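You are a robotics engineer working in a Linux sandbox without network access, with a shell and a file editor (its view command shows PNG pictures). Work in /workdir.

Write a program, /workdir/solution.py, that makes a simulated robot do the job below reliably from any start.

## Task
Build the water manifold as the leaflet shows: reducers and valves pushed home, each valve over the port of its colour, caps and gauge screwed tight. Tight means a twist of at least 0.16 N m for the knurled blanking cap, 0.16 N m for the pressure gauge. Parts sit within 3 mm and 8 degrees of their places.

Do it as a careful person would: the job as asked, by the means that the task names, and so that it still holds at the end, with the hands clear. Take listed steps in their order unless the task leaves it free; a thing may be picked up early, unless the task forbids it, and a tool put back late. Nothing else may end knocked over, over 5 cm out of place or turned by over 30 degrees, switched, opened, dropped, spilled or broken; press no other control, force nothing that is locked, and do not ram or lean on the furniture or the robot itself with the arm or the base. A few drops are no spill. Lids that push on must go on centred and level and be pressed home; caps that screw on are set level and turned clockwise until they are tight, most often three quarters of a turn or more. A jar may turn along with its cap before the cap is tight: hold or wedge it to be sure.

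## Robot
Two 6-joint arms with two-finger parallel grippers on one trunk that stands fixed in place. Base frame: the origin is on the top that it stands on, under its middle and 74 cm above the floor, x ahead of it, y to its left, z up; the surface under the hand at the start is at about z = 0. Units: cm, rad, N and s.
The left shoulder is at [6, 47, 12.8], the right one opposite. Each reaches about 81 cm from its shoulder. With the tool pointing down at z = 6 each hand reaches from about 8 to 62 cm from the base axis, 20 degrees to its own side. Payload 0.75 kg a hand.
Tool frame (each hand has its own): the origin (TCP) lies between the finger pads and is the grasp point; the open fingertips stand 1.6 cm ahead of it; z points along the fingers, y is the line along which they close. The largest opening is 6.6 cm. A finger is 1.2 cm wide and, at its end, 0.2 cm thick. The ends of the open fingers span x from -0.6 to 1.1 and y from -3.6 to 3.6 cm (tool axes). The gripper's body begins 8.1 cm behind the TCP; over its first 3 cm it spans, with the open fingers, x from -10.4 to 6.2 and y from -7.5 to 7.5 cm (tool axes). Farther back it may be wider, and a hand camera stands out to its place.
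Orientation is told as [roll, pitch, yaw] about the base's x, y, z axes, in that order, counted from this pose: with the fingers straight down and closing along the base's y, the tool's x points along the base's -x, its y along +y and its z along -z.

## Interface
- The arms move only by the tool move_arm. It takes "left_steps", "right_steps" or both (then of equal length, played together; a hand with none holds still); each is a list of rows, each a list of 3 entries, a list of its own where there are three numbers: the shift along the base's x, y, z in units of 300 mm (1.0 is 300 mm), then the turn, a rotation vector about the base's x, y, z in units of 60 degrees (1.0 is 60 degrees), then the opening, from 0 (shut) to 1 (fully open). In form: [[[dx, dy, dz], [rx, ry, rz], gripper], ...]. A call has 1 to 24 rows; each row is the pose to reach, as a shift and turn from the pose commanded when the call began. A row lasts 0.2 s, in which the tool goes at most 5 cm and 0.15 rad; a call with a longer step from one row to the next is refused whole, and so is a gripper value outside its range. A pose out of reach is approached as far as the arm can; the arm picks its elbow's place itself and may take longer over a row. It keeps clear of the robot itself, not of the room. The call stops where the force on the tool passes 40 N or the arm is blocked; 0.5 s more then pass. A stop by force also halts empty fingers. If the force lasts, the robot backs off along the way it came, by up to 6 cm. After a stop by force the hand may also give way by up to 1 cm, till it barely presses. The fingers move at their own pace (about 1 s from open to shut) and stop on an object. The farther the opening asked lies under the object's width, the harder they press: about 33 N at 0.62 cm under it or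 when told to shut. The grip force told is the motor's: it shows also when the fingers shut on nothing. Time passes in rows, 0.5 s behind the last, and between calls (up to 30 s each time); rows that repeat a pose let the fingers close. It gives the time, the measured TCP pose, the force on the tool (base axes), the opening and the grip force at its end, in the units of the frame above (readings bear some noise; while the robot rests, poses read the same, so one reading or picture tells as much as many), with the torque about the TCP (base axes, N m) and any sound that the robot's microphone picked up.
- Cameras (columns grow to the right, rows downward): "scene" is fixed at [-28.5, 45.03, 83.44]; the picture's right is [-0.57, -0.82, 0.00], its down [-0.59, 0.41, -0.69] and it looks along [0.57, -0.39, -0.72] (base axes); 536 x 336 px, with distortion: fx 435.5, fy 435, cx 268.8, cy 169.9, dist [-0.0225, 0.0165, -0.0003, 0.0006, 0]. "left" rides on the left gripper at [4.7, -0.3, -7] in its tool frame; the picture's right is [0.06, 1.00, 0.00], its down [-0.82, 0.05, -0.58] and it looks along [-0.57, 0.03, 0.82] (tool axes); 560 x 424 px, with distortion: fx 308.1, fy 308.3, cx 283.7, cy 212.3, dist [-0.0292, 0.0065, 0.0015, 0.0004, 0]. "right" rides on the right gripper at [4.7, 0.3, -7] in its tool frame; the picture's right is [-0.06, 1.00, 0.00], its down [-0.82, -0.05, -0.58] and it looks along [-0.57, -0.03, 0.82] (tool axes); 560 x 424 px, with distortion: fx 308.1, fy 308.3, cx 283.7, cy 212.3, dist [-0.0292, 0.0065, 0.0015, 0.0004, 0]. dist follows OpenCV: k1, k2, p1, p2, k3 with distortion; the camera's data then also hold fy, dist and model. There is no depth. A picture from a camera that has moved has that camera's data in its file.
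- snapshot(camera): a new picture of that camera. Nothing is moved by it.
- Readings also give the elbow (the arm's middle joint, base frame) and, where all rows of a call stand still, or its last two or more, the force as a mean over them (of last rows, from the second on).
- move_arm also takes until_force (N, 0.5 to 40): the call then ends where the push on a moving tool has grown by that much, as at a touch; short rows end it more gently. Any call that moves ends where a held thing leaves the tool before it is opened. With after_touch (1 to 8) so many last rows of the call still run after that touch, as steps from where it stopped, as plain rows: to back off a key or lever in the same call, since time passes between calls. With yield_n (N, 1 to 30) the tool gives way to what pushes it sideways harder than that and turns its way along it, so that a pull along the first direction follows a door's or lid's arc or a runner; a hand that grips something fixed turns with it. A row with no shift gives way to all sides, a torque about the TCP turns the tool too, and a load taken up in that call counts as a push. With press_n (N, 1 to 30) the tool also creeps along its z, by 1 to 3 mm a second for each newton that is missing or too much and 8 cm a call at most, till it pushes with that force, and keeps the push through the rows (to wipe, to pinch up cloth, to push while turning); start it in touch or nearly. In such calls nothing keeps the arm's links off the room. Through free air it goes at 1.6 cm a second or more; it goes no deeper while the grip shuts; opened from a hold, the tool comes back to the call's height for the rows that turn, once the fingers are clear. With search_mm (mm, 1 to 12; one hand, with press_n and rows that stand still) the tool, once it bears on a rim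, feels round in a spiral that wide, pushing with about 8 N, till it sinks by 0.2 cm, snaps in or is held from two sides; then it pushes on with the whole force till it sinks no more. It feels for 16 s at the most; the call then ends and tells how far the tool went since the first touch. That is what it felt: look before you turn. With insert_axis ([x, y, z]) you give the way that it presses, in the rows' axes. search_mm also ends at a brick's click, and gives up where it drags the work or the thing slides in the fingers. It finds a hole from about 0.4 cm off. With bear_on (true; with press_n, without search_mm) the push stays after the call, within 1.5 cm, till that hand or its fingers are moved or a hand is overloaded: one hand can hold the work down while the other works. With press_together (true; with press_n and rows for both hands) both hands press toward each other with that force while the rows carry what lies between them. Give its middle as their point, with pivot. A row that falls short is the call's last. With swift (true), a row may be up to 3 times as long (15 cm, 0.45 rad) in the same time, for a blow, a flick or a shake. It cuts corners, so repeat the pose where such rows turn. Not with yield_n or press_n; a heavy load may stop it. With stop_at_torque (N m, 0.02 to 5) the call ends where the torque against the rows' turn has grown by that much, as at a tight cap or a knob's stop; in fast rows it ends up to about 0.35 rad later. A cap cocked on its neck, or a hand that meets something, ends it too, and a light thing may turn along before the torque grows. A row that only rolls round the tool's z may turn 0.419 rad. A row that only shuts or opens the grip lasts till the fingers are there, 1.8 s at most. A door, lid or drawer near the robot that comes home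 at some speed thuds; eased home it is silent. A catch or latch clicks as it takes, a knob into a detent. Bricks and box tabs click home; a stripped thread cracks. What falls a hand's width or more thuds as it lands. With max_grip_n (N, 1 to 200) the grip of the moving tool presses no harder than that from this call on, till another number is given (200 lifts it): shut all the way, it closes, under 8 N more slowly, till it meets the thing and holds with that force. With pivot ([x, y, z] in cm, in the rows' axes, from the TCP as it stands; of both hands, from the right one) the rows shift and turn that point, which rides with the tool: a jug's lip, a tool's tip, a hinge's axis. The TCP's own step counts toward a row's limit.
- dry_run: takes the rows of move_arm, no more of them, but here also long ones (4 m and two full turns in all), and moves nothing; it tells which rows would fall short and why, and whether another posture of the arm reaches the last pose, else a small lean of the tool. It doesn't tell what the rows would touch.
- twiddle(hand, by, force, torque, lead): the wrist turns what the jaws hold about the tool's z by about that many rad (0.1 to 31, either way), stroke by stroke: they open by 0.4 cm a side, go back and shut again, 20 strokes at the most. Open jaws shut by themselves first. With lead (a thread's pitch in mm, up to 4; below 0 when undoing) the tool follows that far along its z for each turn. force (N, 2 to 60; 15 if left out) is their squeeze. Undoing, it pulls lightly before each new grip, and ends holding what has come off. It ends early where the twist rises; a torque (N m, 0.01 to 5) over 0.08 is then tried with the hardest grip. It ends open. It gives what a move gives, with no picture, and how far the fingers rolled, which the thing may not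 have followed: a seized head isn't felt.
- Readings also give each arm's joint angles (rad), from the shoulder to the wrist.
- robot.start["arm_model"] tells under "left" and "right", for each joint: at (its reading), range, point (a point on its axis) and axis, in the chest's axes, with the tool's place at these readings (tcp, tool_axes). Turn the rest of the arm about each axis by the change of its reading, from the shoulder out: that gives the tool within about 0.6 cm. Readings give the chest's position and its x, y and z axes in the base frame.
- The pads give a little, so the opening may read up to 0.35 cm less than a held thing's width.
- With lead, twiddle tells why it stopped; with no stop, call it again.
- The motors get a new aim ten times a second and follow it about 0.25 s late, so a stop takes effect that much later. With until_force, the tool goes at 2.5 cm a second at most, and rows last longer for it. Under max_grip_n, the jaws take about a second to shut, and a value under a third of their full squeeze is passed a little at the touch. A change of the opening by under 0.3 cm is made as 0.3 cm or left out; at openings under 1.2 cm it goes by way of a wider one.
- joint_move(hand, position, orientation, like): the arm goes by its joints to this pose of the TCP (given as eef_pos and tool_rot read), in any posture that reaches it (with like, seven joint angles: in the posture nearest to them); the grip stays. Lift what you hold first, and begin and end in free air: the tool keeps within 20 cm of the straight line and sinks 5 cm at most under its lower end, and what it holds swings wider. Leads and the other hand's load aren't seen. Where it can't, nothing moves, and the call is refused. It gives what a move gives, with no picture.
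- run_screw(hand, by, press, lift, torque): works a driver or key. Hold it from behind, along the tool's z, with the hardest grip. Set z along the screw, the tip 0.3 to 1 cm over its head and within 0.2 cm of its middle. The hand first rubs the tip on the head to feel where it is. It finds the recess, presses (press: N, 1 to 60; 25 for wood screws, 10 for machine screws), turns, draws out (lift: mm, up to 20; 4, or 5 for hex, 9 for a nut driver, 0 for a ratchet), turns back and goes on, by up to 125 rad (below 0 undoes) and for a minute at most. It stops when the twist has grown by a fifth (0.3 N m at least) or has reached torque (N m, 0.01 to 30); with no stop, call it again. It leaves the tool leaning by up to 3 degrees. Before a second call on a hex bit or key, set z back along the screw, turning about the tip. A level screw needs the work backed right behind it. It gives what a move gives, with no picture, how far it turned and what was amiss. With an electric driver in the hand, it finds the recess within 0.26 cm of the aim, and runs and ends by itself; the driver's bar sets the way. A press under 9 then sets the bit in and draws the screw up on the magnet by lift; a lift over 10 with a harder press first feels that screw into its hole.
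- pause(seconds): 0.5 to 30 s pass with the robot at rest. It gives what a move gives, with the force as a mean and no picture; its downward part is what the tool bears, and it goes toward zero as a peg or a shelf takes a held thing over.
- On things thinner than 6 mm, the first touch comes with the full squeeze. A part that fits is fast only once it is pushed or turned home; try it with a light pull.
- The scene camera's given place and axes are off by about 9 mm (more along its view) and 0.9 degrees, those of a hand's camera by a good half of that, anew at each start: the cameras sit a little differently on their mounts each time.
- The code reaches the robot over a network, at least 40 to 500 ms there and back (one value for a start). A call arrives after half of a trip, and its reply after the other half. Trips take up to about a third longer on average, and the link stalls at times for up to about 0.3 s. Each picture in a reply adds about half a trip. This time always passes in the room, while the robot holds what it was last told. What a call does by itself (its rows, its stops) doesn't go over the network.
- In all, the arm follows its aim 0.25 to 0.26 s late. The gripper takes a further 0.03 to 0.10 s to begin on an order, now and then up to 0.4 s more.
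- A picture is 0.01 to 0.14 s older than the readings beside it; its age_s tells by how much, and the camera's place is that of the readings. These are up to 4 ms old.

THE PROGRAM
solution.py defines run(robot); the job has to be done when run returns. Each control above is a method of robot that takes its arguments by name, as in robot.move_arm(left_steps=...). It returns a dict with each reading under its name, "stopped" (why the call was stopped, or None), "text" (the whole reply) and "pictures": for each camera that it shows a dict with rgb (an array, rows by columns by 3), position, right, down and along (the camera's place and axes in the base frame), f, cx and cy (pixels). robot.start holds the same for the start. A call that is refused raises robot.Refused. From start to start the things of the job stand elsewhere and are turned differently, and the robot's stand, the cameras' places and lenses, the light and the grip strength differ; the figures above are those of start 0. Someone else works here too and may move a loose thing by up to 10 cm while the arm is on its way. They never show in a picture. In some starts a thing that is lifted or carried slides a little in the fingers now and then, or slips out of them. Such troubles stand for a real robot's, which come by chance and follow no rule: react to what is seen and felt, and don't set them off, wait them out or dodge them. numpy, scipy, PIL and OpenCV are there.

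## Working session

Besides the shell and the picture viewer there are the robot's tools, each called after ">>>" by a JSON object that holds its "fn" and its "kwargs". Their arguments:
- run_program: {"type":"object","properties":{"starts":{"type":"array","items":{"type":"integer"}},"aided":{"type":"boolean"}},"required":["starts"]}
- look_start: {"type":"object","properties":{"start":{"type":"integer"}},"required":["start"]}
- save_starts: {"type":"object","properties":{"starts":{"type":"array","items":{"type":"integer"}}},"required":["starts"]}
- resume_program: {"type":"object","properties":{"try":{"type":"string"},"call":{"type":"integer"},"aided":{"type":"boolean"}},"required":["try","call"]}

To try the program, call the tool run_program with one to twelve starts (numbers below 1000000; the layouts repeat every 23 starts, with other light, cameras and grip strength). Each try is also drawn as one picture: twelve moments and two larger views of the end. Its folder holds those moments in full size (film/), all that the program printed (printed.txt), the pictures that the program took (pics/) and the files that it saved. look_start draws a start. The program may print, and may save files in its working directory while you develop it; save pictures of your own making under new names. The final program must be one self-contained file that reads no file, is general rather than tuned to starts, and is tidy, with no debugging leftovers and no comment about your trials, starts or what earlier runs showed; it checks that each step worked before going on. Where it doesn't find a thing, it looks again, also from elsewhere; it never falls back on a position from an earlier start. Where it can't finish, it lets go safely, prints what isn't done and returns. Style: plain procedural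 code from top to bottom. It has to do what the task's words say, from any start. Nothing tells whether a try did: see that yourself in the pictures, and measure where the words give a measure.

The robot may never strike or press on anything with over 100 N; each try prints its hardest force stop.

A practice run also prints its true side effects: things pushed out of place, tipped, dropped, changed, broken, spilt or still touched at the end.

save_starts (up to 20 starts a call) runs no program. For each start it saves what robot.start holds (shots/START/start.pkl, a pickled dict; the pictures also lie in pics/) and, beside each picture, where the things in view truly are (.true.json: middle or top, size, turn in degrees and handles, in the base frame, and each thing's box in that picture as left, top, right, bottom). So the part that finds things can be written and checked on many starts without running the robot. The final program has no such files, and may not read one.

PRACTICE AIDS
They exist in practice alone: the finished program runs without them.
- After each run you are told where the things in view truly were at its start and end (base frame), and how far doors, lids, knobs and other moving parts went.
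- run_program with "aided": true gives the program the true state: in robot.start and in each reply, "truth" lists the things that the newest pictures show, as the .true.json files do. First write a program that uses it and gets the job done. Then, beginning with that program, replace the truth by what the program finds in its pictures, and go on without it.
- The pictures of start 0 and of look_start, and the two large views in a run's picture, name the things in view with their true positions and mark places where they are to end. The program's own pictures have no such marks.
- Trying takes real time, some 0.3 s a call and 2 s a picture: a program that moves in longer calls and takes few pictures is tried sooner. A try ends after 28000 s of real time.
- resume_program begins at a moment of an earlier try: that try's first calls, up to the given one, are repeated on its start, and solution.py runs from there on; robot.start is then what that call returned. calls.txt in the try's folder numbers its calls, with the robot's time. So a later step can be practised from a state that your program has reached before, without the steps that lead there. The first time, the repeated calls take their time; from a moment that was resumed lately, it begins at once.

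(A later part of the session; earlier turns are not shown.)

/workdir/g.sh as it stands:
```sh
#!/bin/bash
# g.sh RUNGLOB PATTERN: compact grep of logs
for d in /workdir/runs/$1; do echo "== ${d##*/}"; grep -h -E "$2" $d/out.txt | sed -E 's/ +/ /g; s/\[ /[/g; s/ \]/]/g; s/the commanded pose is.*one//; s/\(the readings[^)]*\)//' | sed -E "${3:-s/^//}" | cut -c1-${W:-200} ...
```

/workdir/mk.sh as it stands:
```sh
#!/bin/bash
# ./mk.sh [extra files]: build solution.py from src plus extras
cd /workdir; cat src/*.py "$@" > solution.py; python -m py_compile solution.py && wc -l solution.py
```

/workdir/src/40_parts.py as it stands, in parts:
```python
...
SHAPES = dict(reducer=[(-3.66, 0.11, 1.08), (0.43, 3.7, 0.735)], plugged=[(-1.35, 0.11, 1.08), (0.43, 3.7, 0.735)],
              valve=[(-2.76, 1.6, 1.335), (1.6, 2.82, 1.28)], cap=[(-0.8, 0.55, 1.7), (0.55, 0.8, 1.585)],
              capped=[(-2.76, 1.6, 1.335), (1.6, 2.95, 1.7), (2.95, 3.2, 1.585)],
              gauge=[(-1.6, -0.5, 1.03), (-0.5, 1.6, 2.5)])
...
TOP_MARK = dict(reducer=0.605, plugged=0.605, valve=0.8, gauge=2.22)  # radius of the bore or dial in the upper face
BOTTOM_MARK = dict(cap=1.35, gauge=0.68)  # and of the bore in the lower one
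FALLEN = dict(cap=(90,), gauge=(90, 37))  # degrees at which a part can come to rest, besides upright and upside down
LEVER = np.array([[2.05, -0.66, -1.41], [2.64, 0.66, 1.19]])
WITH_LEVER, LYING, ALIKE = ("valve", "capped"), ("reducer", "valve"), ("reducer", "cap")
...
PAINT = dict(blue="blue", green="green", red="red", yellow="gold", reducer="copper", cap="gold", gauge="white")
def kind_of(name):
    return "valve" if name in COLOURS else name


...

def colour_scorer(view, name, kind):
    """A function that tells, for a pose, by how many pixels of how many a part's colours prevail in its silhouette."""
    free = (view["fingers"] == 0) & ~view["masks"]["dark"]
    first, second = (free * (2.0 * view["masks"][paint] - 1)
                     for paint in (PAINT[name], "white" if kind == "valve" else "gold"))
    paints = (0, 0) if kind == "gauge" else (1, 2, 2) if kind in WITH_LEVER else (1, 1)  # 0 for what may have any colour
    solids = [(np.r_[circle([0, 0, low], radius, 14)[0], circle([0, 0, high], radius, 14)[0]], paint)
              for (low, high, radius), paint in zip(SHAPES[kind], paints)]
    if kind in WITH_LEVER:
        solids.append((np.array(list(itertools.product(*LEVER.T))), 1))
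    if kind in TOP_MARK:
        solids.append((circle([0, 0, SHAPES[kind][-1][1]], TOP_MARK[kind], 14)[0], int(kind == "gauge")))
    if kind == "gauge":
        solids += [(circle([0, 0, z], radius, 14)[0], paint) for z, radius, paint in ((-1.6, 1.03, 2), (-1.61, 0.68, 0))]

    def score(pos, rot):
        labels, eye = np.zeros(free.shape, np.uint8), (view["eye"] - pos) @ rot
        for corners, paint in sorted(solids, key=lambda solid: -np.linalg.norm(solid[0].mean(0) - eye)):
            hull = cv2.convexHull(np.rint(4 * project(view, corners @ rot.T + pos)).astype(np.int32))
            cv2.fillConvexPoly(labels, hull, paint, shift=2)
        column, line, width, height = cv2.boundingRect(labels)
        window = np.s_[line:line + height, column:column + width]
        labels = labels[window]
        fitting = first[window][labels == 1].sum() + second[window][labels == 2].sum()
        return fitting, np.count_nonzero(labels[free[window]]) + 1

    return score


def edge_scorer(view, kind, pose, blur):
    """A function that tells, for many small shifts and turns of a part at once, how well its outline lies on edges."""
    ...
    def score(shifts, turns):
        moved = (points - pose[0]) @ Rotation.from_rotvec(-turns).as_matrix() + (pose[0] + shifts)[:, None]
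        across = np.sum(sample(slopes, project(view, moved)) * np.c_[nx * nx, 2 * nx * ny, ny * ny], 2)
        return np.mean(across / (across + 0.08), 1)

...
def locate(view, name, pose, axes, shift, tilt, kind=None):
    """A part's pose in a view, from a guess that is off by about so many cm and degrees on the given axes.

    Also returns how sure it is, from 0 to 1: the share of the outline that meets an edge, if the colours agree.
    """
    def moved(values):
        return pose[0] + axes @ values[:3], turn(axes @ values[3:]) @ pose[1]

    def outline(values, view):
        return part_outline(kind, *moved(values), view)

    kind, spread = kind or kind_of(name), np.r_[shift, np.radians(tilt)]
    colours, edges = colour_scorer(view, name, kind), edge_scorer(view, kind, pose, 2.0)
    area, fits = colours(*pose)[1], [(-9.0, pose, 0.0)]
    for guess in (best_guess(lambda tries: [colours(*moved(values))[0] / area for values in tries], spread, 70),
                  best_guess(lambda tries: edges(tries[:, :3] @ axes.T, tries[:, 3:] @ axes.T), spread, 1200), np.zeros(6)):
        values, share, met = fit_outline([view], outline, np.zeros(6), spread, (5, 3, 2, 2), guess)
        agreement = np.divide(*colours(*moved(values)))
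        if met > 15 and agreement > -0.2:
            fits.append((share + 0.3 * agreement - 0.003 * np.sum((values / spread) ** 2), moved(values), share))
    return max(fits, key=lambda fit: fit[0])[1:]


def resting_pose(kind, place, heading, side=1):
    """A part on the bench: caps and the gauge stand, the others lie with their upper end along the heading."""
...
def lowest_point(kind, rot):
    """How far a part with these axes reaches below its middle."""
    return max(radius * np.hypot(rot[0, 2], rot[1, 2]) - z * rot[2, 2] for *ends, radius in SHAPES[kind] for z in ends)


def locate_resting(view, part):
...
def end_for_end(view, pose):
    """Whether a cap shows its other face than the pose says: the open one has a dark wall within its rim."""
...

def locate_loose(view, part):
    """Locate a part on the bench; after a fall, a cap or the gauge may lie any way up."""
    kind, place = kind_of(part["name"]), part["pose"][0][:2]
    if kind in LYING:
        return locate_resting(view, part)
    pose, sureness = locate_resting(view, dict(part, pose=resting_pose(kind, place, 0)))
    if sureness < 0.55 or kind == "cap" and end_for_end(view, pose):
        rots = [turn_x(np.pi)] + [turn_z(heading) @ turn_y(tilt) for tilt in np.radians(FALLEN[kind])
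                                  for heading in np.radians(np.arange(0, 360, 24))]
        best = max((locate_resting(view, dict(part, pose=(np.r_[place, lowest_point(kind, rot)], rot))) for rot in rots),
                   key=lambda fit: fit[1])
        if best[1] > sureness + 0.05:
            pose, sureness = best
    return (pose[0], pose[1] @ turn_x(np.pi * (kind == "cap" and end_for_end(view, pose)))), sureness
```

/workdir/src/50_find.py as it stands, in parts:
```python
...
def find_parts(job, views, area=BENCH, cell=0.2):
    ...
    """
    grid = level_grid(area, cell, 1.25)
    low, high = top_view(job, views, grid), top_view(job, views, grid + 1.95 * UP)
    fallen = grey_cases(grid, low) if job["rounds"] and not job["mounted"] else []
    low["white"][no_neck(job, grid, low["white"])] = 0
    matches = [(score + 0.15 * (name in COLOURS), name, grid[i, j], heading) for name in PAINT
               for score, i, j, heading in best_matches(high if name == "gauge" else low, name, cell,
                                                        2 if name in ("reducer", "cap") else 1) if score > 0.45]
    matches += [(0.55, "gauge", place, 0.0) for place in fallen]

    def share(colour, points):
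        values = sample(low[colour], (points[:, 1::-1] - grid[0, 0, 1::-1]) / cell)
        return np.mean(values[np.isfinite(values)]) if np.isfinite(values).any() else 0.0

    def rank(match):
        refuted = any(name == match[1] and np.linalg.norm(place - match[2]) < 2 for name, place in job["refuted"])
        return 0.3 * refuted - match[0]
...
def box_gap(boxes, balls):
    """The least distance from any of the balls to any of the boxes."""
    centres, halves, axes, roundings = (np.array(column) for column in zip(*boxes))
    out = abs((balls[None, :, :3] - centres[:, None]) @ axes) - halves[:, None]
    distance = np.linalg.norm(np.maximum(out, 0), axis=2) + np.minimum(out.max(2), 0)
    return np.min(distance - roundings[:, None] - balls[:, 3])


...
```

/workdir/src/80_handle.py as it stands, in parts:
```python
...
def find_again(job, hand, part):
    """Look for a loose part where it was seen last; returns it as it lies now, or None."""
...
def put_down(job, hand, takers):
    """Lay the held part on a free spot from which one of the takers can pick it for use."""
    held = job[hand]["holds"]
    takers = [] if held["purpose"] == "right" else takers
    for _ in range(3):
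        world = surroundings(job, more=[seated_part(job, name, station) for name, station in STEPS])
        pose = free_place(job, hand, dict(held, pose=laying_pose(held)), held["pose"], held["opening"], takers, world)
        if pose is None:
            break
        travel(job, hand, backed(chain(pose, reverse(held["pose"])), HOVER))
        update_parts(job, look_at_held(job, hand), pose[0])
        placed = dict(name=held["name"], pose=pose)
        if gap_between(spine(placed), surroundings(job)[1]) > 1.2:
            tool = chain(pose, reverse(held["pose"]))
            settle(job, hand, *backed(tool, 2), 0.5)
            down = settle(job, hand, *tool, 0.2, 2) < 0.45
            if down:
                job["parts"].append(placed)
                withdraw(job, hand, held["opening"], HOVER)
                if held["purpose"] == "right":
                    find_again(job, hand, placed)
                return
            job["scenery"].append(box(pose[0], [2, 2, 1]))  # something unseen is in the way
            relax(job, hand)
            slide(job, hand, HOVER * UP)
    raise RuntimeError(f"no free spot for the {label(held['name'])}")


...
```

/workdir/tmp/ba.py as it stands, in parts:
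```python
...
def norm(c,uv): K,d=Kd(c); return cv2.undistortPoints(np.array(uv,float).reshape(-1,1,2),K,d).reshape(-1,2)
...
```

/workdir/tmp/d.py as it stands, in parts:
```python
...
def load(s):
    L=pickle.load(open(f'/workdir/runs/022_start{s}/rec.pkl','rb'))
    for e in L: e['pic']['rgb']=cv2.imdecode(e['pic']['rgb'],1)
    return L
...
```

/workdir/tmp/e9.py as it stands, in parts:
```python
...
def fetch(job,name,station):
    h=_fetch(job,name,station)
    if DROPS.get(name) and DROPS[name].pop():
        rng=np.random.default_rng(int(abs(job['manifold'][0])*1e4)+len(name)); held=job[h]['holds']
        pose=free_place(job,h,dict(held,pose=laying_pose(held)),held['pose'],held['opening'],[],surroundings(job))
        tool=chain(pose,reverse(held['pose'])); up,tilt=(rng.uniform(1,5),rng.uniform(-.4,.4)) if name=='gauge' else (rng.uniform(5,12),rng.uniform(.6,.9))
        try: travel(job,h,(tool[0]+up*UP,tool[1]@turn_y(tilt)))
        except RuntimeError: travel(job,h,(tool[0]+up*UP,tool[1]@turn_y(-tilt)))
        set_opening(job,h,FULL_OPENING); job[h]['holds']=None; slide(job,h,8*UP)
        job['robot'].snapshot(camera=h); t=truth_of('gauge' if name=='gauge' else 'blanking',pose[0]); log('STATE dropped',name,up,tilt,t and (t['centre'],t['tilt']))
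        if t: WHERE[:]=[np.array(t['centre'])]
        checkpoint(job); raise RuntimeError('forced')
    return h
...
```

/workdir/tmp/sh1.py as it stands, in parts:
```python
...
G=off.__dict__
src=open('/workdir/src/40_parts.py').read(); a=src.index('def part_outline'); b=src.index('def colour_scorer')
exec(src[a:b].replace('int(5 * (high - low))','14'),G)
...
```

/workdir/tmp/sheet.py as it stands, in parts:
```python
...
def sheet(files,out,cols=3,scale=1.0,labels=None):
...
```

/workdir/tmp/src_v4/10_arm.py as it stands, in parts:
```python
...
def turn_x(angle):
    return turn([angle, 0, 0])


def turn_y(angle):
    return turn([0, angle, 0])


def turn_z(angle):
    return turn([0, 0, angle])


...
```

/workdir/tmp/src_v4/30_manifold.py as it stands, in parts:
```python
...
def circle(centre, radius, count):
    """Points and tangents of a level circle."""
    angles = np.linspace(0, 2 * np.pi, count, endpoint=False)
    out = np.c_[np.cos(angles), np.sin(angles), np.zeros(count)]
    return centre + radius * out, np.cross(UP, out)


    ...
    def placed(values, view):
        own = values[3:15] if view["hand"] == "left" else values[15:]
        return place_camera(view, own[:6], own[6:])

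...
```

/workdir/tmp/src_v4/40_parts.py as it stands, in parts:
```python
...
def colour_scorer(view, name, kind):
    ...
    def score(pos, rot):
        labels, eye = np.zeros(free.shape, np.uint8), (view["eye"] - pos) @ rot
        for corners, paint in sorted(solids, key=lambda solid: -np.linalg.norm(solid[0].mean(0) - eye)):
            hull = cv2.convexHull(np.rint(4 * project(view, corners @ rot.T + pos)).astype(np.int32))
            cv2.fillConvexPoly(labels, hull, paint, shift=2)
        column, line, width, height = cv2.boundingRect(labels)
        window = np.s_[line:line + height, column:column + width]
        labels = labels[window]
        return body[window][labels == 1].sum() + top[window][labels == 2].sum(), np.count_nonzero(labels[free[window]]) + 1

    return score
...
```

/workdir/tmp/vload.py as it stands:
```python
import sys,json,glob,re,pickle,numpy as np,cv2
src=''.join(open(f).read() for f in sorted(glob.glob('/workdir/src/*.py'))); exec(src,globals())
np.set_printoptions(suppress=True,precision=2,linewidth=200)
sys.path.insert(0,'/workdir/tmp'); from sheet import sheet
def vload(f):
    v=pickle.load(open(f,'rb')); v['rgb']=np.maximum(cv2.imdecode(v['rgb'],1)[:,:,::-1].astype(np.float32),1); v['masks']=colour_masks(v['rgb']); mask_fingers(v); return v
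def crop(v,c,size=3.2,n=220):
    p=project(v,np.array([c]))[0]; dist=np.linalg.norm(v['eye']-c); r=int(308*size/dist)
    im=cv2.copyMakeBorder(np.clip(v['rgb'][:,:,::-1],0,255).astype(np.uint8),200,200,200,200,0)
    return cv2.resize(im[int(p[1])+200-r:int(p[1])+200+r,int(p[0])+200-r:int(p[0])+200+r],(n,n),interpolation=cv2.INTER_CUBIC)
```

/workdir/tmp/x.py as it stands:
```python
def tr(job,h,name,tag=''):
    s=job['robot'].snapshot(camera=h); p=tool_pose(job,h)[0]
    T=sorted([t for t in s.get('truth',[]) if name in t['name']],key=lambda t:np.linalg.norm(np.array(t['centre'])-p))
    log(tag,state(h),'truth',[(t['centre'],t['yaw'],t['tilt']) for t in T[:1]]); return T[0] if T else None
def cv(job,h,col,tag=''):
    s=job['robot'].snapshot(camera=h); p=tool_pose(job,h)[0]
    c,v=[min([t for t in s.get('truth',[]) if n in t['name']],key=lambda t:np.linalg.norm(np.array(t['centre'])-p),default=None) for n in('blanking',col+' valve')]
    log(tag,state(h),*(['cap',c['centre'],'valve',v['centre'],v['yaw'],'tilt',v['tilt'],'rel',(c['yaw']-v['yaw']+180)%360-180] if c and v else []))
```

```bash
cd /workdir; f(){ awk -v a=$2 -v b=$3 '$1>=a && $1<=b' runs/059_start$1/out.txt | grep -v "sure 0.[0-3]" | grep -v "settle\|stock" | cut -c1-190 | head -$4; echo; }; f 71 190 196 8; f 72 124 134 8; f 73 126 132 8; f 72 191 197 8; f 72 437 437 12; f 74 262 275 22; cat > tmp/u8.py <<'E'
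exec(open('tmp/vload.py').read())
ims=[];labs=[]
for s,a,b in ((71,190,196),(72,124,134),(73,126,132),(72,191,197),(72,412,415),(72,437,437),(74,262,275)):
  for f in sorted(glob.glob('runs/059_start%d/views/*.pkl'%s)):
    if a<=int(f[-8:-4])<=b: v=vload(f); ims.append(np.clip(v['rgb'][:,:,::-1],0,255).astype(np.uint8)); labs.append('%d %s'%(s,f[-8:-4]))
sheet(ims,'tmp/a.png',4,.6,labs)
E
python3 tmp/u8.py
```

```text
 193  406.6     locate gauge  sure 0.40 at [ 14.04 -28.61   2.49] moved [-0.48 -0.85 -0.01] [ -0.   -0.  -11.6] tilt 90.0 yaw -95.4 | err [-0.26 -0.91 -0.01] tilt 90 yaw -92.0
 193  406.6   > search gauge
 193  406.6     > look_round 

 126  307.9     locate gauge  sure 0.58 at [ 13.13 -12.52   1.55] moved [-0.11  0.06 -0.05] [-0.   0.   2.7] tilt 180.0 yaw 2.7 | err [ 0.63  0.18 -0.05] tilt 180 yaw 63.0
 126  307.9     locate gauge  sure 0.42 at [ 13.63 -12.28   2.51] moved [0.38 0.3  0.01] [-0.   0.  -1.8] tilt 90.0 yaw -157.8 | err [1.13 0.42 0.91] tilt 180 yaw 63.0
 126  307.9     locate gauge  sure 0.51 at [ 14.02 -11.74   2.45] moved [ 0.77  0.84 -0.05] [ 0.  -0.  -5.6] tilt 90.0 yaw 66.3 | err [1.52 0.96 0.85] tilt 180 yaw 63.0
 126  307.9     locate gauge  sure 0.40 at [ 13.66 -11.34   2.5 ] moved [ 0.41  1.24 -0.  ] [ -0.   -0.  -46.7] tilt 90.0 yaw -106.7 | err [1.16 1.36 0.9 ] tilt 180 yaw 63.0
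 126  307.9     locate gauge  sure 0.42 at [ 14.74 -12.99   2.52] moved [ 1.49 -0.41  0.02] [ 0.   0.  37.8] tilt 90.0 yaw 167.2 | err [ 2.24 -0.29  0.92] tilt 180 yaw 63.0
 126  307.9     locate gauge  sure 0.42 at [ 15.14 -11.86   1.9 ] moved [ 1.89  0.72 -0.  ] [ 0.  -0.  15.5] tilt 37.0 yaw 15.5 | err [2.64 0.84 0.3 ] tilt 180 yaw 63.0
 126  307.9     locate gauge  sure 0.41 at [ 15.1  -11.65   1.88] moved [ 1.85  0.93 -0.03] [ 0.  -0.  -8.6] tilt 37.0 yaw 15.4 | err [2.6  1.05 0.28] tilt 180 yaw 63.0
 126  307.9     locate gauge  sure 0.43 at [ 15.03 -11.72   1.92] moved [1.78 0.86 0.02] [  0.   -0.  -27.4] tilt 37.0 yaw 20.6 | err [2.53 0.98 0.32] tilt 180 yaw 63.0

 129  274.9   > search gauge
 129  274.9     > look_round 

 193  529.1   > search gauge
 193  529.1     > look_round 

 437 1122.4     locate cap  sure 0.68 at [15.08 28.72  0.72] moved [-0.12 -0.08 -0.08] [0. 0. 0.] tilt 0.0 yaw 0.0 | err [ 0.58  0.12 -0.08] tilt 0 yaw -119.0
 437 1122.4   STATE put cap ([14.5, 28.6, 0.8], 0)
 437 1122.4   STATE nearest [14.   28.    1.67] [14.55 28.3   2.08]
 437 1122.4   choose_grasp (cap[14.  28.   1.7]) (left) False -> None [0] 
 437 1122.4   STATE nearest [14.   28.    1.67] [14.55 28.3   2.08]
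 437 1122.4   choose_grasp (cap[14.  28.   1.7]) {} True -> None [0] 
 437 1122.4   !! fetch RuntimeError("the cap can't be gripped where it lies")
 437 1122.4 > back_off 

 265  628.7     locate cap  sure 0.66 at [15.98 15.16  0.78] moved [ 0.44  1.46 -0.02] [0. 0. 0.] tilt 0.0 yaw -0.0 | err [ 0.48  0.06 -0.02] tilt 180 yaw -64.0
 265  628.7     locate cap  sure 0.69 at [15.89 14.88  0.78] moved [ 0.35  1.19 -0.02] [ 0.  -0.   1.4] tilt 180.0 yaw 1.4 | err [ 0.39 -0.22 -0.02] tilt 180 yaw -64.0
 265  628.7     locate cap  sure 0.41 at [15.6  14.33  1.69] moved [ 0.06  0.64 -0.01] [ 0.  -0.  -5.8] tilt 90.0 yaw 66.3 | err [ 0.1  -0.77  0.89] tilt 180 yaw -64.0
 265  628.7     locate cap  sure 0.40 at [15.68 14.15  1.64] moved [ 0.13  0.45 -0.06] [-0.   0.  11.9] tilt 90.0 yaw -130.5 | err [ 0.18 -0.95  0.84] tilt 180 yaw -64.0
 265  628.7     locate cap  sure 0.44 at [15.63 14.18  1.63] moved [ 0.09  0.48 -0.07] [ 0.  -0.  -7.1] tilt 90.0 yaw 73.5 | err [ 0.13 -0.92  0.83] tilt 180 yaw -64.0
 265  628.7     locate cap  sure 0.42 at [15.59 13.98  1.65] moved [ 0.04  0.29 -0.05] [  0.    0.  -10.4] tilt 90.0 yaw 100.1 | err [ 0.09 -1.12  0.85] tilt 180 yaw -64.0
 268  639.6     > withdraw right 4.800 9.000
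 271  645.1   STATE nearest [15.98 15.16  0.78] [15.5 15.1  0.8]
 271  645.1   choose_grasp (cap[16.  15.2  0.8]) (left) False -> None [0] 
 271  645.1   STATE nearest [15.98 15.16  0.78] [15.5 15.1  0.8]
 271  645.1   choose_grasp (cap[16.  15.2  0.8]) {} True -> (left,cap[16.  15.2  0.8],True,{}) [0] 
 271  645.1   > pick left cap[16.  15.2  0.8] True {}
 275  655.2   STATE nearest [14.18  7.16  0.8 ] [15.5 15.1  0.8]
 275  655.2   choose_grasp (cap[14.2  7.2  0.8]) (left) False -> (left,cap[14.2  7.2  0.8],False,{}) [0] 
 275  655.2   > pick left cap[14.2  7.2  0.8] False {}
```

View /workdir/tmp/a.png

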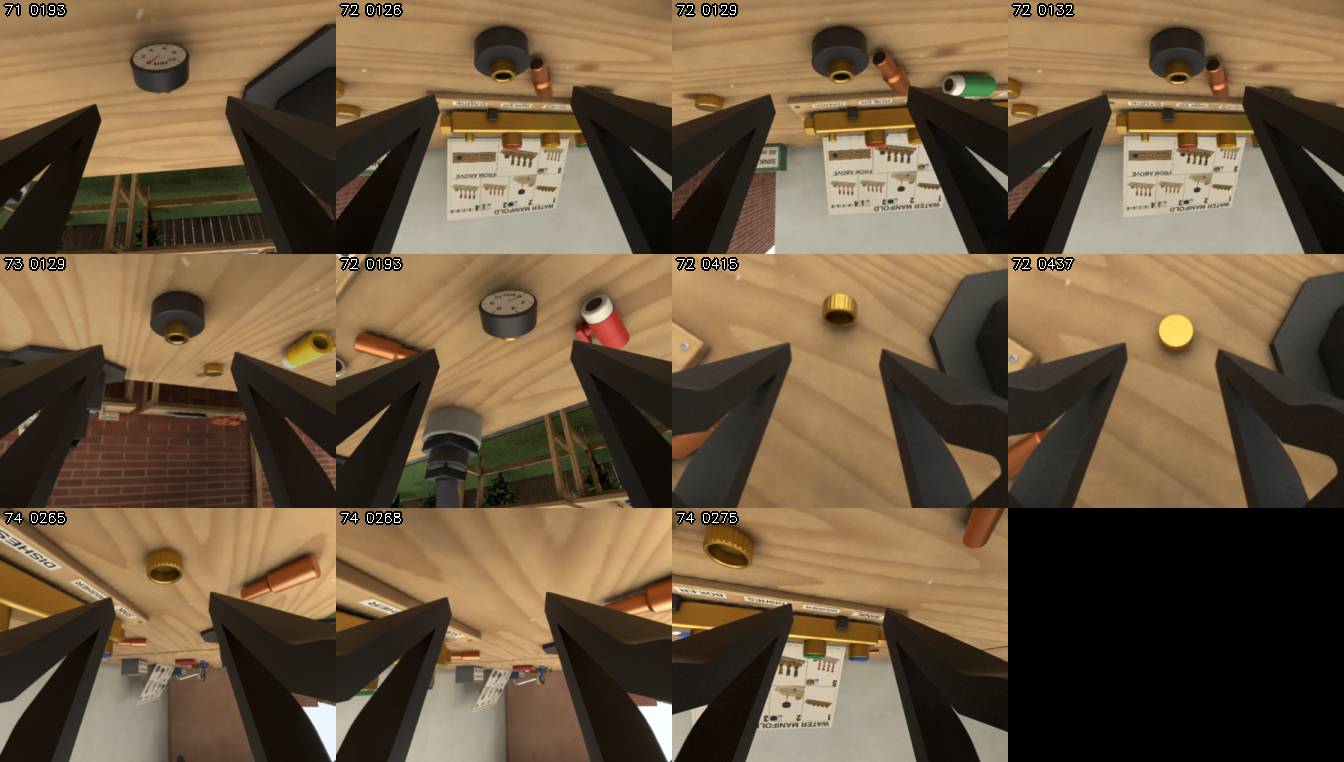

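```bash
cd /workdir; python3 - <<'E'
def sub(p,a,b):
    s=open(p).read(); assert s.count(a)==1,(p,a,s.count(a)); open(p,'w').write(s.replace(a,b))
p='src/40_parts.py'
s=open(p).read(); i=s.index('def colour_scorer'); j=s.index('    def score(pos, rot):')
s=s[:i]+'''def colour_scorer(view, name, kind, fallen):
    """A function that tells, for a pose, by how many pixels of how many a part's colours prevail in its silhouette."""
    free = (view["fingers"] == 0) & (fallen | ~view["masks"]["dark"])
    body, top = (free * (2.0 * view["masks"][paint] - 1) for paint in (PAINT[name], "gold" if kind == "capped" else "white"))
    shape = [(1.6, 1.6, 2.22)] if kind == "gauge" else SHAPES[kind]
    if fallen:  # the gauge's dial is hidden or in the shade then
        body, shape = free * (1 - 2.0 * view["masks"]["wood"]), SHAPES[kind]
    solids = [(np.r_[circle([0, 0, low], radius, 14)[0], circle([0, 0, high], radius, 14)[0]],
               2 if k and kind in WITH_LEVER else 1) for k, (low, high, radius) in enumerate(shape)]
    if kind in WITH_LEVER:
        solids.append((np.array(list(itertools.product(*LEVER.T))), 1))
    if kind in TOP_MARK and kind != "gauge":
        solids.append((circle([0, 0, shape[-1][1]], TOP_MARK[kind], 14)[0], 0))

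'''+s[j:]
s=s.replace('''        fitting = first[window][labels == 1].sum() + second[window][labels == 2].sum()
        return fitting, np.count_nonzero(labels[free[window]]) + 1
''','''        return body[window][labels == 1].sum() + top[window][labels == 2].sum(), np.count_nonzero(labels[free[window]]) + 1
''')
s=s.replace('''    colours, edges = colour_scorer(view, name, kind), edge_scorer(view, kind, pose, 2.0)
''','''    colours = colour_scorer(view, name, kind, kind == "gauge" and pose[1][2, 2] < 0.5)
    edges = edge_scorer(view, kind, pose, 2.0)
''').replace("gauge=(90, 37)","gauge=(90, 43)")
i=s.index('def locate_loose')
s=s[:i]+'''def locate_loose(view, part):
    """Locate a part on the bench; after a fall, a cap or the gauge may lie any way up."""
    kind, place = kind_of(part["name"]), part["pose"][0][:2]
    pose, sureness = locate_resting(view, part)
    if kind in FALLEN and sureness < 0.55 or kind == "cap" and end_for_end(view, pose):
        rots = [np.eye(3), turn_x(np.pi)] + [turn_z(heading) @ turn_y(tilt) for tilt in np.radians(FALLEN[kind])
                                             for heading in np.radians(np.arange(0, 360, 24))]
        best = max((locate_resting(view, dict(part, pose=(np.r_[place, lowest_point(kind, rot)], rot))) for rot in rots),
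                   key=lambda fit: fit[1])
        if best[1] > sureness + 0.05:
            pose, sureness = best
    return (pose[0], pose[1] @ turn_x(np.pi * (kind == "cap" and end_for_end(view, pose)))), sureness
'''
open(p,'w').write(s)
sub('src/50_find.py','''for place in fallen]''','''for place in fallen if box_gap(job["scenery"], np.r_[place, 2][None]) > 0]''')
sub('src/80_handle.py','''                    find_again(job, hand, placed)
''','''                    placed["pose"] = resting_pose(held["name"], pose[0], 0)
                    find_again(job, hand, placed)
''')
E
cat > tmp/u9.py <<'E'
exec(open('tmp/vload.py').read())
import time
part=int(sys.argv[1]); n=0
for d in sorted(glob.glob('runs/05[89]*')):
  for f in sorted(glob.glob(d+'/views/*.pkl')):
    k=pickle.load(open(f,'rb')); t=[t for t in k['truth'] if 'gauge' in t['name']]
    if not t or t[0]['tilt']<25 or t[0]['centre'][2]>2.6: continue
    c=np.array(t[0]['centre'])
    if not 15<np.linalg.norm(k['eye']-c)<24: continue
    n+=1
    if n%2!=part or (t[0]['tilt']==180 and n%3==0): continue
    v=vload(f); p=dict(name='gauge',pose=resting_pose('gauge',c+[.4,-.3,0],0)); u=locate_resting(v,p)[1]; r=locate_loose(v,p)
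    print(f[5:-4].replace('views/',''),'tilt',t[0]['tilt'],'up %.2f'%u,r[0][0]-c,'found %.0f'%np.degrees(np.arccos(r[0][1][2,2])),'%.2f'%r[1],flush=True)
E
(OMP_NUM_THREADS=1 timeout 560 python3 tmp/u9.py 0 > tmp/o0.txt &  OMP_NUM_THREADS=1 timeout 560 python3 tmp/u9.py 1 > tmp/o1.txt; wait); sort tmp/o0.txt tmp/o1.txt
```

```text
058_start67/0085 tilt 180 up 0.00 [ 0.3   0.19 -0.02] found 180 0.80
058_start67/0122 tilt 180 up 0.00 [0.41 0.08 0.02] found 180 0.64
058_start68/0110 tilt 180 up 0.00 [-0.08 -0.37 -0.04] found 180 0.58
058_start68/0147 tilt 180 up 0.00 [-0.18 -0.31  0.  ] found 180 0.66
058_start70/0107 tilt 180 up 0.00 [-0.33 -0.32 -0.04] found 180 0.63
058_start70/0144 tilt 180 up 0.00 [-0.31 -0.29  0.  ] found 180 0.67
059_start71/0169 tilt 180 up 0.00 [-0.01 -0.09  0.  ] found 180 0.53
059_start71/0172 tilt 180 up 0.00 [ 0.11  0.01 -0.03] found 180 0.61
059_start71/0189 tilt 90 up 0.00 [ 0.22 -0.06 -0.01] found 90 0.62
059_start71/0193 tilt 90 up 0.00 [-0.02 -0.1  -0.03] found 90 0.62
059_start71/0272 tilt 90 up 0.00 [ 0.1  -0.09 -0.05] found 90 0.61
059_start71/0275 tilt 90 up 0.00 [ 0.01 -0.07 -0.  ] found 90 0.64
059_start71/0291 tilt 43 up 0.00 [-0.4  -0.71  0.57] found 90 0.56
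059_start71/0363 tilt 43 up 0.29 [-0.06 -0.05  0.1 ] found 43 0.67
059_start71/0367 tilt 43 up 0.43 [0.1  0.17 0.19] found 43 0.98
059_start72/0123 tilt 180 up 0.00 [0.75 0.12 0.01] found 180 0.71
059_start72/0126 tilt 180 up 0.00 [ 0.63  0.17 -0.05] found 180 0.59
059_start72/0132 tilt 180 up 0.00 [ 0.62  0.16 -0.05] found 180 0.62
059_start72/0170 tilt 180 up 0.00 [ 0.76  0.11 -0.  ] found 180 0.68
059_start72/0190 tilt 90 up 0.00 [ 0.87  0.12 -0.05] found 90 0.59
059_start72/0193 tilt 90 up 0.00 [ 0.83  0.13 -0.02] found 90 0.59
059_start72/0232 tilt 90 up 0.00 [ 0.89  0.16 -0.03] found 90 0.70
059_start72/0235 tilt 90 up 0.00 [ 0.87  0.1  -0.01] found 90 0.75
059_start72/0252 tilt 44 up 0.00 [ 0.47 -0.7   0.57] found 90 0.61
059_start72/0290 tilt 44 up 0.27 [0.96 0.11 0.06] found 43 0.57
059_start72/0293 tilt 44 up 0.55 [ 0.98 -0.06  0.14] found 43 0.94
059_start72/0296 tilt 44 up 0.34 [0.93 0.11 0.08] found 43 0.77
059_start72/0299 tilt 44 up 0.46 [ 0.98 -0.09  0.15] found 43 0.94
059_start73/0125 tilt 180 up 0.00 [ 0.02 -0.2   0.02] found 180 0.66
059_start73/0129 tilt 180 up 0.00 [-0.04  0.32 -0.02] found 180 0.66
059_start73/0170 tilt 180 up 0.00 [ 0.04 -0.15 -0.06] found 180 0.69
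059_start73/0188 tilt 90 up 0.00 [ 0.03 -0.17 -0.01] found 90 0.59
059_start73/0191 tilt 90 up 0.42 [ 0.25 -0.18 -0.03] found 90 0.64
059_start73/0210 tilt 43 up 0.40 [ 0.12 -0.07  0.15] found 43 0.65
059_start73/0213 tilt 43 up 0.52 [ 0.02 -0.26  0.23] found 43 0.97
059_start74/0124 tilt 180 up 0.00 [-0.13  0.12 -0.05] found 180 0.62
059_start74/0139 tilt 90 up 0.00 [ 0.29 -0.32 -0.04] found 90 0.56
059_start74/0142 tilt 90 up 0.35 [ 0.27 -0.25 -0.04] found 90 0.63
059_start74/0157 tilt 43 up 0.35 [ 0.13 -0.01  0.12] found 43 0.58
059_start74/0160 tilt 43 up 0.38 [ 0.3  -0.28  0.05] found 43 0.54
059_start74/0163 tilt 43 up 0.53 [ 0.24 -0.6   0.09] found 43 0.97
```

```bash
cd /workdir; python3 - <<'E'
def sub(p,a,b):
    s=open(p).read(); assert s.count(a)==1,(p,a,s.count(a)); open(p,'w').write(s.replace(a,b))
sub('src/40_parts.py','''    if kind in FALLEN and sureness < 0.55 or kind''','''    if sureness < dict(cap=0.55, gauge=0.62).get(kind, 0) or kind''')
E
cat > tmp/u10.py <<'E'
exec(open('tmp/vload.py').read())
n=0;m=0
for f in sorted(glob.glob('runs/05*/views/*.pkl')+glob.glob('runs/04*/views/*.pkl')):
    k=pickle.load(open(f,'rb')); F=[x for x in k.get('fits',[]) if x['args'][0]=='gauge'][:1]
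    t=[t for t in k['truth'] if 'gauge' in t['name']]
    if not F or not t or t[0]['tilt']>5 or F[0]['args'][1][0][2]>2 or F[0]['args'][1][1][2,2]<.99 or np.linalg.norm(k['eye']-F[0]['args'][1][0])<15: continue
    m+=1
    if F[0]['result'][1]>.66: continue
    v=vload(f); r=locate_loose(v,dict(name='gauge',pose=F[0]['args'][1])); c=np.array(t[0]['centre'])
    print(f,'guess',F[0]['args'][1][0]-c,'was %.2f'%F[0]['result'][1],r[0][0]-c,'found %.0f'%np.degrees(np.arccos(r[0][1][2,2])),'%.2f'%r[1],flush=True)
print(m)
E
timeout 560 python3 tmp/u10.py
```

```text
runs/041_start18/views/0071.pkl guess [-0.3 -0.6  0. ] was 0.58 [-0.37 -0.5   0.03] found 0 0.60
runs/041_start19/views/0096.pkl guess [0.4 0.3 0. ] was 0.65 [0.38 0.25 0.03] found 0 0.66
runs/042_start39/views/0104.pkl guess [ 0.66 -0.17  0.  ] was 0.65 [ 0.66 -0.19  0.04] found 0 0.66
runs/052_start62/views/0103.pkl guess [ 0.57 -0.1   0.  ] was 0.57 [ 0.65 -0.07  0.02] found 0 0.57
runs/054_start64/views/0071.pkl guess [-0.3 -0.6  0. ] was 0.51 [ 0.37 -0.57  0.5 ] found 43 0.55
runs/055_start64/views/0071.pkl guess [-0.3 -0.6  0. ] was 0.59 [-0.34 -0.62  0.05] found 0 0.56
runs/055_start65/views/0072.pkl guess [0.4 0.1 0. ] was 0.58 [-0.24  0.34  0.46] found 43 0.62
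61
```

```bash
cd /workdir; sed -i 's/if best\[1\] > sureness + 0.05:/if best[1] > sureness + 0.14:/' src/40_parts.py; sed -n '/^def tumbled/,$p' src/40_parts.py; awk 'length>125{print FILENAME": "FNR": "length}' src/*.py; ./mk.sh; python3 -m pyflakes solution.py 2>/dev/null; cp solution.py tmp/final_v5.py; rm -rf tmp/src_v5; cp -r src tmp/src_v5
```

```text
def tumbled(part):
    """Whether a cap or the gauge isn't the right way up, as after a fall."""
    return kind_of(part["name"]) not in LYING and part["pose"][1][2, 2] < 0.9


def lowest_point(kind, rot):
    """How far a part with these axes reaches below its middle."""
    return max(radius * np.hypot(rot[0, 2], rot[1, 2]) - z * rot[2, 2] for *ends, radius in SHAPES[kind] for z in ends)


def locate_resting(view, part):
    if tumbled(part):
        return locate(view, part["name"], part["pose"], np.eye(3), [0.5, 0.5, 0.03], [0.01, 0.01, 10])
    kind = kind_of(part["name"])
    along = unit(part["pose"][1][:, 2 if kind in LYING else 0] * [1, 1, 0])
    tilt = dict(reducer=[0.01, 0.1, 5], valve=[1, 0.1, 5]).get(kind, [0.01] * 3)
    return locate(view, part["name"], part["pose"], np.c_[along, np.cross(UP, along), UP], [0.3, 0.3, 0.03], tilt)


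def end_for_end(view, pose):
    """Whether a cap shows its other face than the pose says: the open one has a dark wall within its rim."""
    pos, rot = pose
    facing = unit(view["eye"] - pos) @ rot[:, 2]
    rings = [circle(0.8 * np.sign(facing) * UP, radius, 24)[0] @ rot.T + pos for radius in (0.8, 0.95, 1.1, 1.25, 1.48)]
    *inner, rim = sample(view["rgb"][..., 0], project(view, np.array(rings)))
    return abs(facing) > 0.18 and (np.percentile(np.min(inner, 0) / rim, 20) < 0.73) == (facing > 0)


def locate_loose(view, part):
    """Locate a part on the bench; after a fall, a cap or the gauge may lie any way up."""
    kind, place = kind_of(part["name"]), part["pose"][0][:2]
    pose, sureness = locate_resting(view, part)
    if sureness < dict(cap=0.55, gauge=0.62).get(kind, 0) or kind == "cap" and end_for_end(view, pose):
        rots = [np.eye(3), turn_x(np.pi)] + [turn_z(heading) @ turn_y(tilt) for tilt in np.radians(FALLEN[kind])
                                             for heading in np.radians(np.arange(0, 360, 24))]
        best = max((locate_resting(view, dict(part, pose=(np.r_[place, lowest_point(kind, rot)], rot))) for rot in rots),
                   key=lambda fit: fit[1])
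        if best[1] > sureness + 0.14:
            pose, sureness = best
    return (pose[0], pose[1] @ turn_x(np.pi * (kind == "cap" and end_for_end(view, pose)))), sureness
1953 solution.py
```

```bash
cd /workdir; sed -i 's/if best\[1\] > sureness + 0.14:/if best[1] > max(sureness + 0.14, 0.5):/' src/40_parts.py; python3 - <<'E'
s=open('tmp/e9.py').read()
s=s.replace("(rng.uniform(1,5),rng.uniform(-.4,.4))","(rng.uniform(.3,2.5),rng.uniform(-.3,.3))")
open('tmp/e9.py','w').write(s)
E
./mk.sh tmp/dev.py tmp/x.py tmp/e.py tmp/e9.py
```

```text
2111 solution.py
```

>>> {"fn": "run_program", "kwargs": {"starts": [75,76,77], "aided": true}}

```text
start 75: the program ran to its end; ended at 556 s after 288 calls; force stops 0; side effects: none; picture: runs/060_start75/film.png
truly, at the start (base frame, cm): copper reducer middle [27.6, 27.8, 1.1], turned -102.0 degrees; blue valve middle [38.4, -13.0, 1.2], turned -26.0 degrees; knurled blanking cap middle [23.0, 35.1, 0.8], turned 102.0 degrees; copper reducer middle [18.6, 14.9, 1.1], turned 126.0 degrees; green valve middle [43.7, 2.9, 1.2], turned 40.0 degrees; knurled blanking cap middle [43.6, 23.5, 0.8], turned -36.0 degrees; copper reducer middle [17.4, 8.4, 1.1], turned -167.0 degrees; yellow valve middle [35.6, -27.5, 1.2], turned -137.0 degrees; knurled blanking cap middle [34.9, -2.7, 0.8], turned 178.0 degrees; copper reducer middle [45.8, 18.8, 1.1], turned 0.0 degrees; red valve middle [12.9, -30.1, 1.2], turned -69.0 degrees; knurled blanking cap middle [57.5, -30.9, 0.8], turned 62.0 degrees; pressure gauge middle [39.2, 12.4, 1.6], turned 52.0 degrees; sink trap carton middle [68.0, -46.0, 5.0], turned -97.0 degrees; leaflet middle [61.2, 12.7, 13.3], turned -90.0 degrees
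truly, at the end (base frame, cm): copper reducer middle [27.6, 27.8, 1.1], turned -102.0 degrees; blue valve middle [38.4, -13.0, 1.2], turned -26.0 degrees; knurled blanking cap middle [14.5, 28.2, 0.8], turned -40.0 degrees; copper reducer middle [18.6, 14.9, 1.1], turned 126.0 degrees; green valve middle [43.7, 2.9, 1.2], turned 40.0 degrees; knurled blanking cap middle [43.6, 23.5, 0.8], turned -36.0 degrees; copper reducer middle [17.4, 8.4, 1.1], turned -167.0 degrees; yellow valve middle [35.6, -27.5, 1.2], turned -137.0 degrees; knurled blanking cap middle [34.9, -2.7, 0.8], turned 178.0 degrees; copper reducer middle [45.8, 18.8, 1.1], turned 0.0 degrees; red valve middle [12.9, -30.1, 1.2], turned -69.0 degrees; knurled blanking cap middle [57.5, -30.9, 0.8], turned 62.0 degrees; pressure gauge middle [24.0, -34.0, 1.6], turned 114.0 degrees
mishap: forced
mishap: forced

start 76: the program ran to its end; ended at 519 s after 265 calls; force stops 0; side effects: none; picture: runs/060_start76/film.png
truly, at the start (base frame, cm): copper reducer middle [31.6, 42.8, 1.1], turned -99.0 degrees; blue valve middle [47.9, -14.7, 1.2], turned 63.0 degrees; knurled blanking cap middle [12.4, 23.9, 0.8], turned -72.0 degrees; copper reducer middle [46.3, 23.6, 1.1], turned 80.0 degrees; green valve middle [17.1, -21.4, 1.2], turned 147.0 degrees; knurled blanking cap middle [33.0, 26.5, 0.8], turned 141.0 degrees; copper reducer middle [12.1, -0.7, 1.1], turned 82.0 degrees; yellow valve middle [42.5, -37.7, 1.2], turned -58.0 degrees; knurled blanking cap middle [30.7, -27.7, 0.8], turned 164.0 degrees; copper reducer middle [10.0, 9.6, 1.1], turned -108.0 degrees; red valve middle [7.5, -23.2, 1.2], turned -67.0 degrees; knurled blanking cap middle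 [23.5, -30.0, 0.8], turned 7.0 degrees; pressure gauge middle [42.6, 2.5, 1.6], turned 5.0 degrees; sink trap carton middle [68.0, -46.0, 5.0], turned -97.0 degrees
truly, at the end (base frame, cm): copper reducer middle [31.6, 42.8, 1.1], turned -99.0 degrees; blue valve middle [47.9, -14.7, 1.2], turned 63.0 degrees; knurled blanking cap middle [12.4, 23.9, 0.8], turned -72.0 degrees; copper reducer middle [46.3, 23.6, 1.1], turned 80.0 degrees; green valve middle [17.1, -21.4, 1.2], turned 147.0 degrees; knurled blanking cap middle [21.7, 32.3, 0.8], turned 141.0 degrees; copper reducer middle [12.1, -0.7, 1.1], turned 82.0 degrees; yellow valve middle [42.5, -37.7, 1.2], turned -58.0 degrees; knurled blanking cap middle [30.7, -27.7, 0.8], turned 164.0 degrees; copper reducer middle [10.0, 9.6, 1.1], turned -108.0 degrees; red valve middle [7.5, -23.2, 1.2], turned -67.0 degrees; knurled blanking cap middle [23.5, -30.0, 0.8], turned 7.0 degrees; pressure gauge middle [40.2, -25.6, 1.6], turned 68.0 degrees
mishap: forced
mishap: forced

start 77: the program ran to its end; ended at 1122 s after 547 calls; force stops 0; side effects: none; picture: runs/060_start77/film.png
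truly, at the start (base frame, cm): copper reducer middle [6.6, 11.4, 1.1], turned -144.0 degrees; blue valve middle [40.4, 1.2, 1.2], turned -68.0 degrees; knurled blanking cap middle [35.6, 41.6, 0.8], turned -159.0 degrees; copper reducer middle [42.4, 39.4, 1.1], turned -51.0 degrees; green valve middle [11.3, -6.8, 1.2], turned -119.0 degrees; knurled blanking cap middle [30.1, 35.5, 0.8], turned -22.0 degrees; copper reducer middle [39.1, 48.2, 1.1], turned -8.0 degrees; yellow valve middle [38.4, -11.3, 1.2], turned 101.0 degrees; knurled blanking cap middle [20.6, -15.7, 0.8], turned -116.0 degrees; copper reducer middle [39.2, 19.7, 1.1], turned -27.0 degrees; red valve middle [17.9, 4.3, 1.2], turned 42.0 degrees; pressure gauge middle [46.9, -7.3, 1.6], turned -55.0 degrees; sink trap carton middle [68.0, -36.0, 5.0], turned -97.0 degrees; leaflet middle [62.5, 8.9, 13.3], turned -90.0 degrees
truly, at the end (base frame, cm): copper reducer middle [6.6, 11.4, 1.1], turned -144.0 degrees; blue valve middle [40.4, 1.2, 1.2], turned -68.0 degrees; knurled blanking cap middle [35.6, 41.6, 0.8], turned -159.0 degrees; copper reducer middle [42.4, 39.4, 1.1], turned -51.0 degrees; green valve middle [11.3, -6.8, 1.2], turned -119.0 degrees; knurled blanking cap middle [14.6, 27.9, 0.8], turned -166.0 degrees; copper reducer middle [39.1, 48.2, 1.1], turned -8.0 degrees; yellow valve middle [38.4, -11.3, 1.2], turned 101.0 degrees; knurled blanking cap middle [20.6, -15.7, 0.8], turned -116.0 degrees; copper reducer middle [39.2, 19.7, 1.1], turned -27.0 degrees; red valve middle [17.9, 4.3, 1.2], turned 42.0 degrees; knurled blanking cap middle [21.9, -35.6, 0.8], turned 90.0 degrees
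mishap: forced
mishap: the gauge can't be gripped where it lies
mishap: the gauge can't be gripped where it lies
mishap: no loose gauge is to be seen
mishap: the gauge can't be gripped where it lies
mishap: the gauge can't be gripped where it lies
mishap: forced
```

```bash
cd /workdir; ./g.sh '060*' 'STATE|!!|Trace|FETCHED|FAILED|> pick|> search' | grep -v nearest | cut -c1-130
```

```text
== 060_start75
 68 148.5 > pick left gauge[38.8 12.4 1.6] True {}
 88 193.6 STATE put gauge ([14.0, -4.2, 11.0], 1)
 88 193.6 > pick right gauge[14. -4. 1.6] False {}
 110 230.1 STATE dropped gauge 2.3294673761629663 -0.1408341678956542 ([24.5, -33.7, 1.6], 0)
 146 294.2 > pick right gauge[24.2 -33.8 1.6] False {}
 158 311.2 FETCHED gauge right ([24.5, -33.6, 9.7], 0)
 165 323.6 STATE put gauge ([24.1, -33.8, 10.4], 0)
 165 323.6 > pick left cap[22.4 35. 0.8] False {}
 183 351.8 STATE dropped cap 6.026009375374002 0.7786773513782828 ([15.9, 27.8, 0.8], 180)
 219 416.1 > pick left cap[15.6 27.8 0.8] False {}
 222 421.5 > pick left cap[15.4 27.8 0.8] True {}
 242 466.3 STATE put cap ([14.4, 28.6, 1.6], 90)
 242 466.3 > pick left cap[14.1 28.5 1.6] True {}
 266 519.4 STATE put cap ([13.8, 27.4, 0.8], 0)
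 266 519.4 > pick left cap[13.4 27.4 0.8] False {}
 280 539.5 FETCHED cap left ([13.7, 27.3, 8.9], 0)
 287 551.5 STATE put cap ([14.2, 28.1, 9.4], 0)
== 060_start76
 68 152.9 > pick left gauge[42.6 2. 1.6] True {}
 90 203.3 STATE put gauge ([16.8, -2.0, 10.8], 1)
 90 203.3 > pick right gauge[18. 0. 1.6] False {}
 109 238.1 STATE dropped gauge 2.25986244096373 0.27028052368376826 ([38.4, -26.8, 1.9], 43)
 145 304.5 > pick right gauge[37.2 -27.8 1.6] False {}
 148 310.0 > pick right gauge[38. -27.3 2.] True {}
 170 358.9 STATE put gauge ([40.2, -25.5, 1.6], 0)
 170 358.9 > pick right gauge[39.9 -26. 1.7] False {}
 185 378.7 FETCHED gauge right ([40.1, -25.6, 9.3], 1)
 192 391.2 STATE put gauge ([40.0, -25.7, 9.7], 1)
 192 391.2 > pick left cap[33.2 26.2 0.8] False {}
 208 417.9 STATE dropped cap 7.849551800414695 0.6599949046791691 ([18.9, 32.9, 0.8], 0)
 243 483.7 > pick left cap[19.2 32.8 0.8] False {}
 257 503.8 FETCHED cap left ([19.1, 32.7, 9.0], 0)
 264 516.7 STATE put cap ([21.6, 32.5, 9.6], 1)
== 060_start77
 68 152.9 > pick right gauge[46.4 -7.2 1.6] False {}
 86 196.5 STATE dropped gauge 2.495546235955038 0.04381625558505747 ([12.0, -34.8, 1.6], 180)
 121 261.6 !! fetch RuntimeError("the gauge can't be gripped where it lies")
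 155 327.7 !! fetch RuntimeError("the gauge can't be gripped where it lies")
 189 393.2 > pick right gauge[39.8 -54. 1.6] False {}
 192 399.0 > search gauge
 295 609.6 !! search RuntimeError('no loose gauge is to be seen')
 295 609.6 !! fetch RuntimeError('no loose gauge is to be seen')
 329 674.0 !! fetch RuntimeError("the gauge can't be gripped where it lies")
 363 740.6 > search gauge
 431 869.4 !! fetch RuntimeError("the gauge can't be gripped where it lies")
 431 869.4 FAILED too many mishaps in one step
 431 869.4 > pick left cap[29.6 35.6 0.8] False {}
 446 897.2 STATE dropped cap 5.5116206547374205 0.8225455297849416 ([16.6, 27.7, 0.8], 180)
 481 963.2 > pick left cap[16. 27.6 0.8] False {}
 484 968.7 > pick left cap[16. 27.7 0.8] True {}
 504 1019.2 STATE put cap ([15.0, 28.0, 1.6], 90)
 504 1019.2 > pick left cap[14.4 28.5 1.7] True {}
 527 1085.4 STATE put cap ([13.5, 27.9, 0.8], 0)
 527 1085.4 > pick left cap[13. 27.9 0.8] False {}
 539 1104.1 FETCHED cap left ([13.3, 28.1, 8.6], 0)
 546 1117.0 STATE put cap ([14.9, 28.1, 9.6], 3)
```

```bash
cd /workdir; ./mk.sh; awk 'length>125' solution.py | wc -l; cp solution.py tmp/final_v5.py; rm -rf tmp/src_v5; cp -r src tmp/src_v5; grep -n "truth\|open(\|pickle\|import" solution.py
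```

```text
1953 solution.py
0
7:import functools
8:import itertools
10:import cv2
11:import numpy as np
12:from scipy.optimize import least_squares
13:from scipy.spatial.transform import Rotation
```

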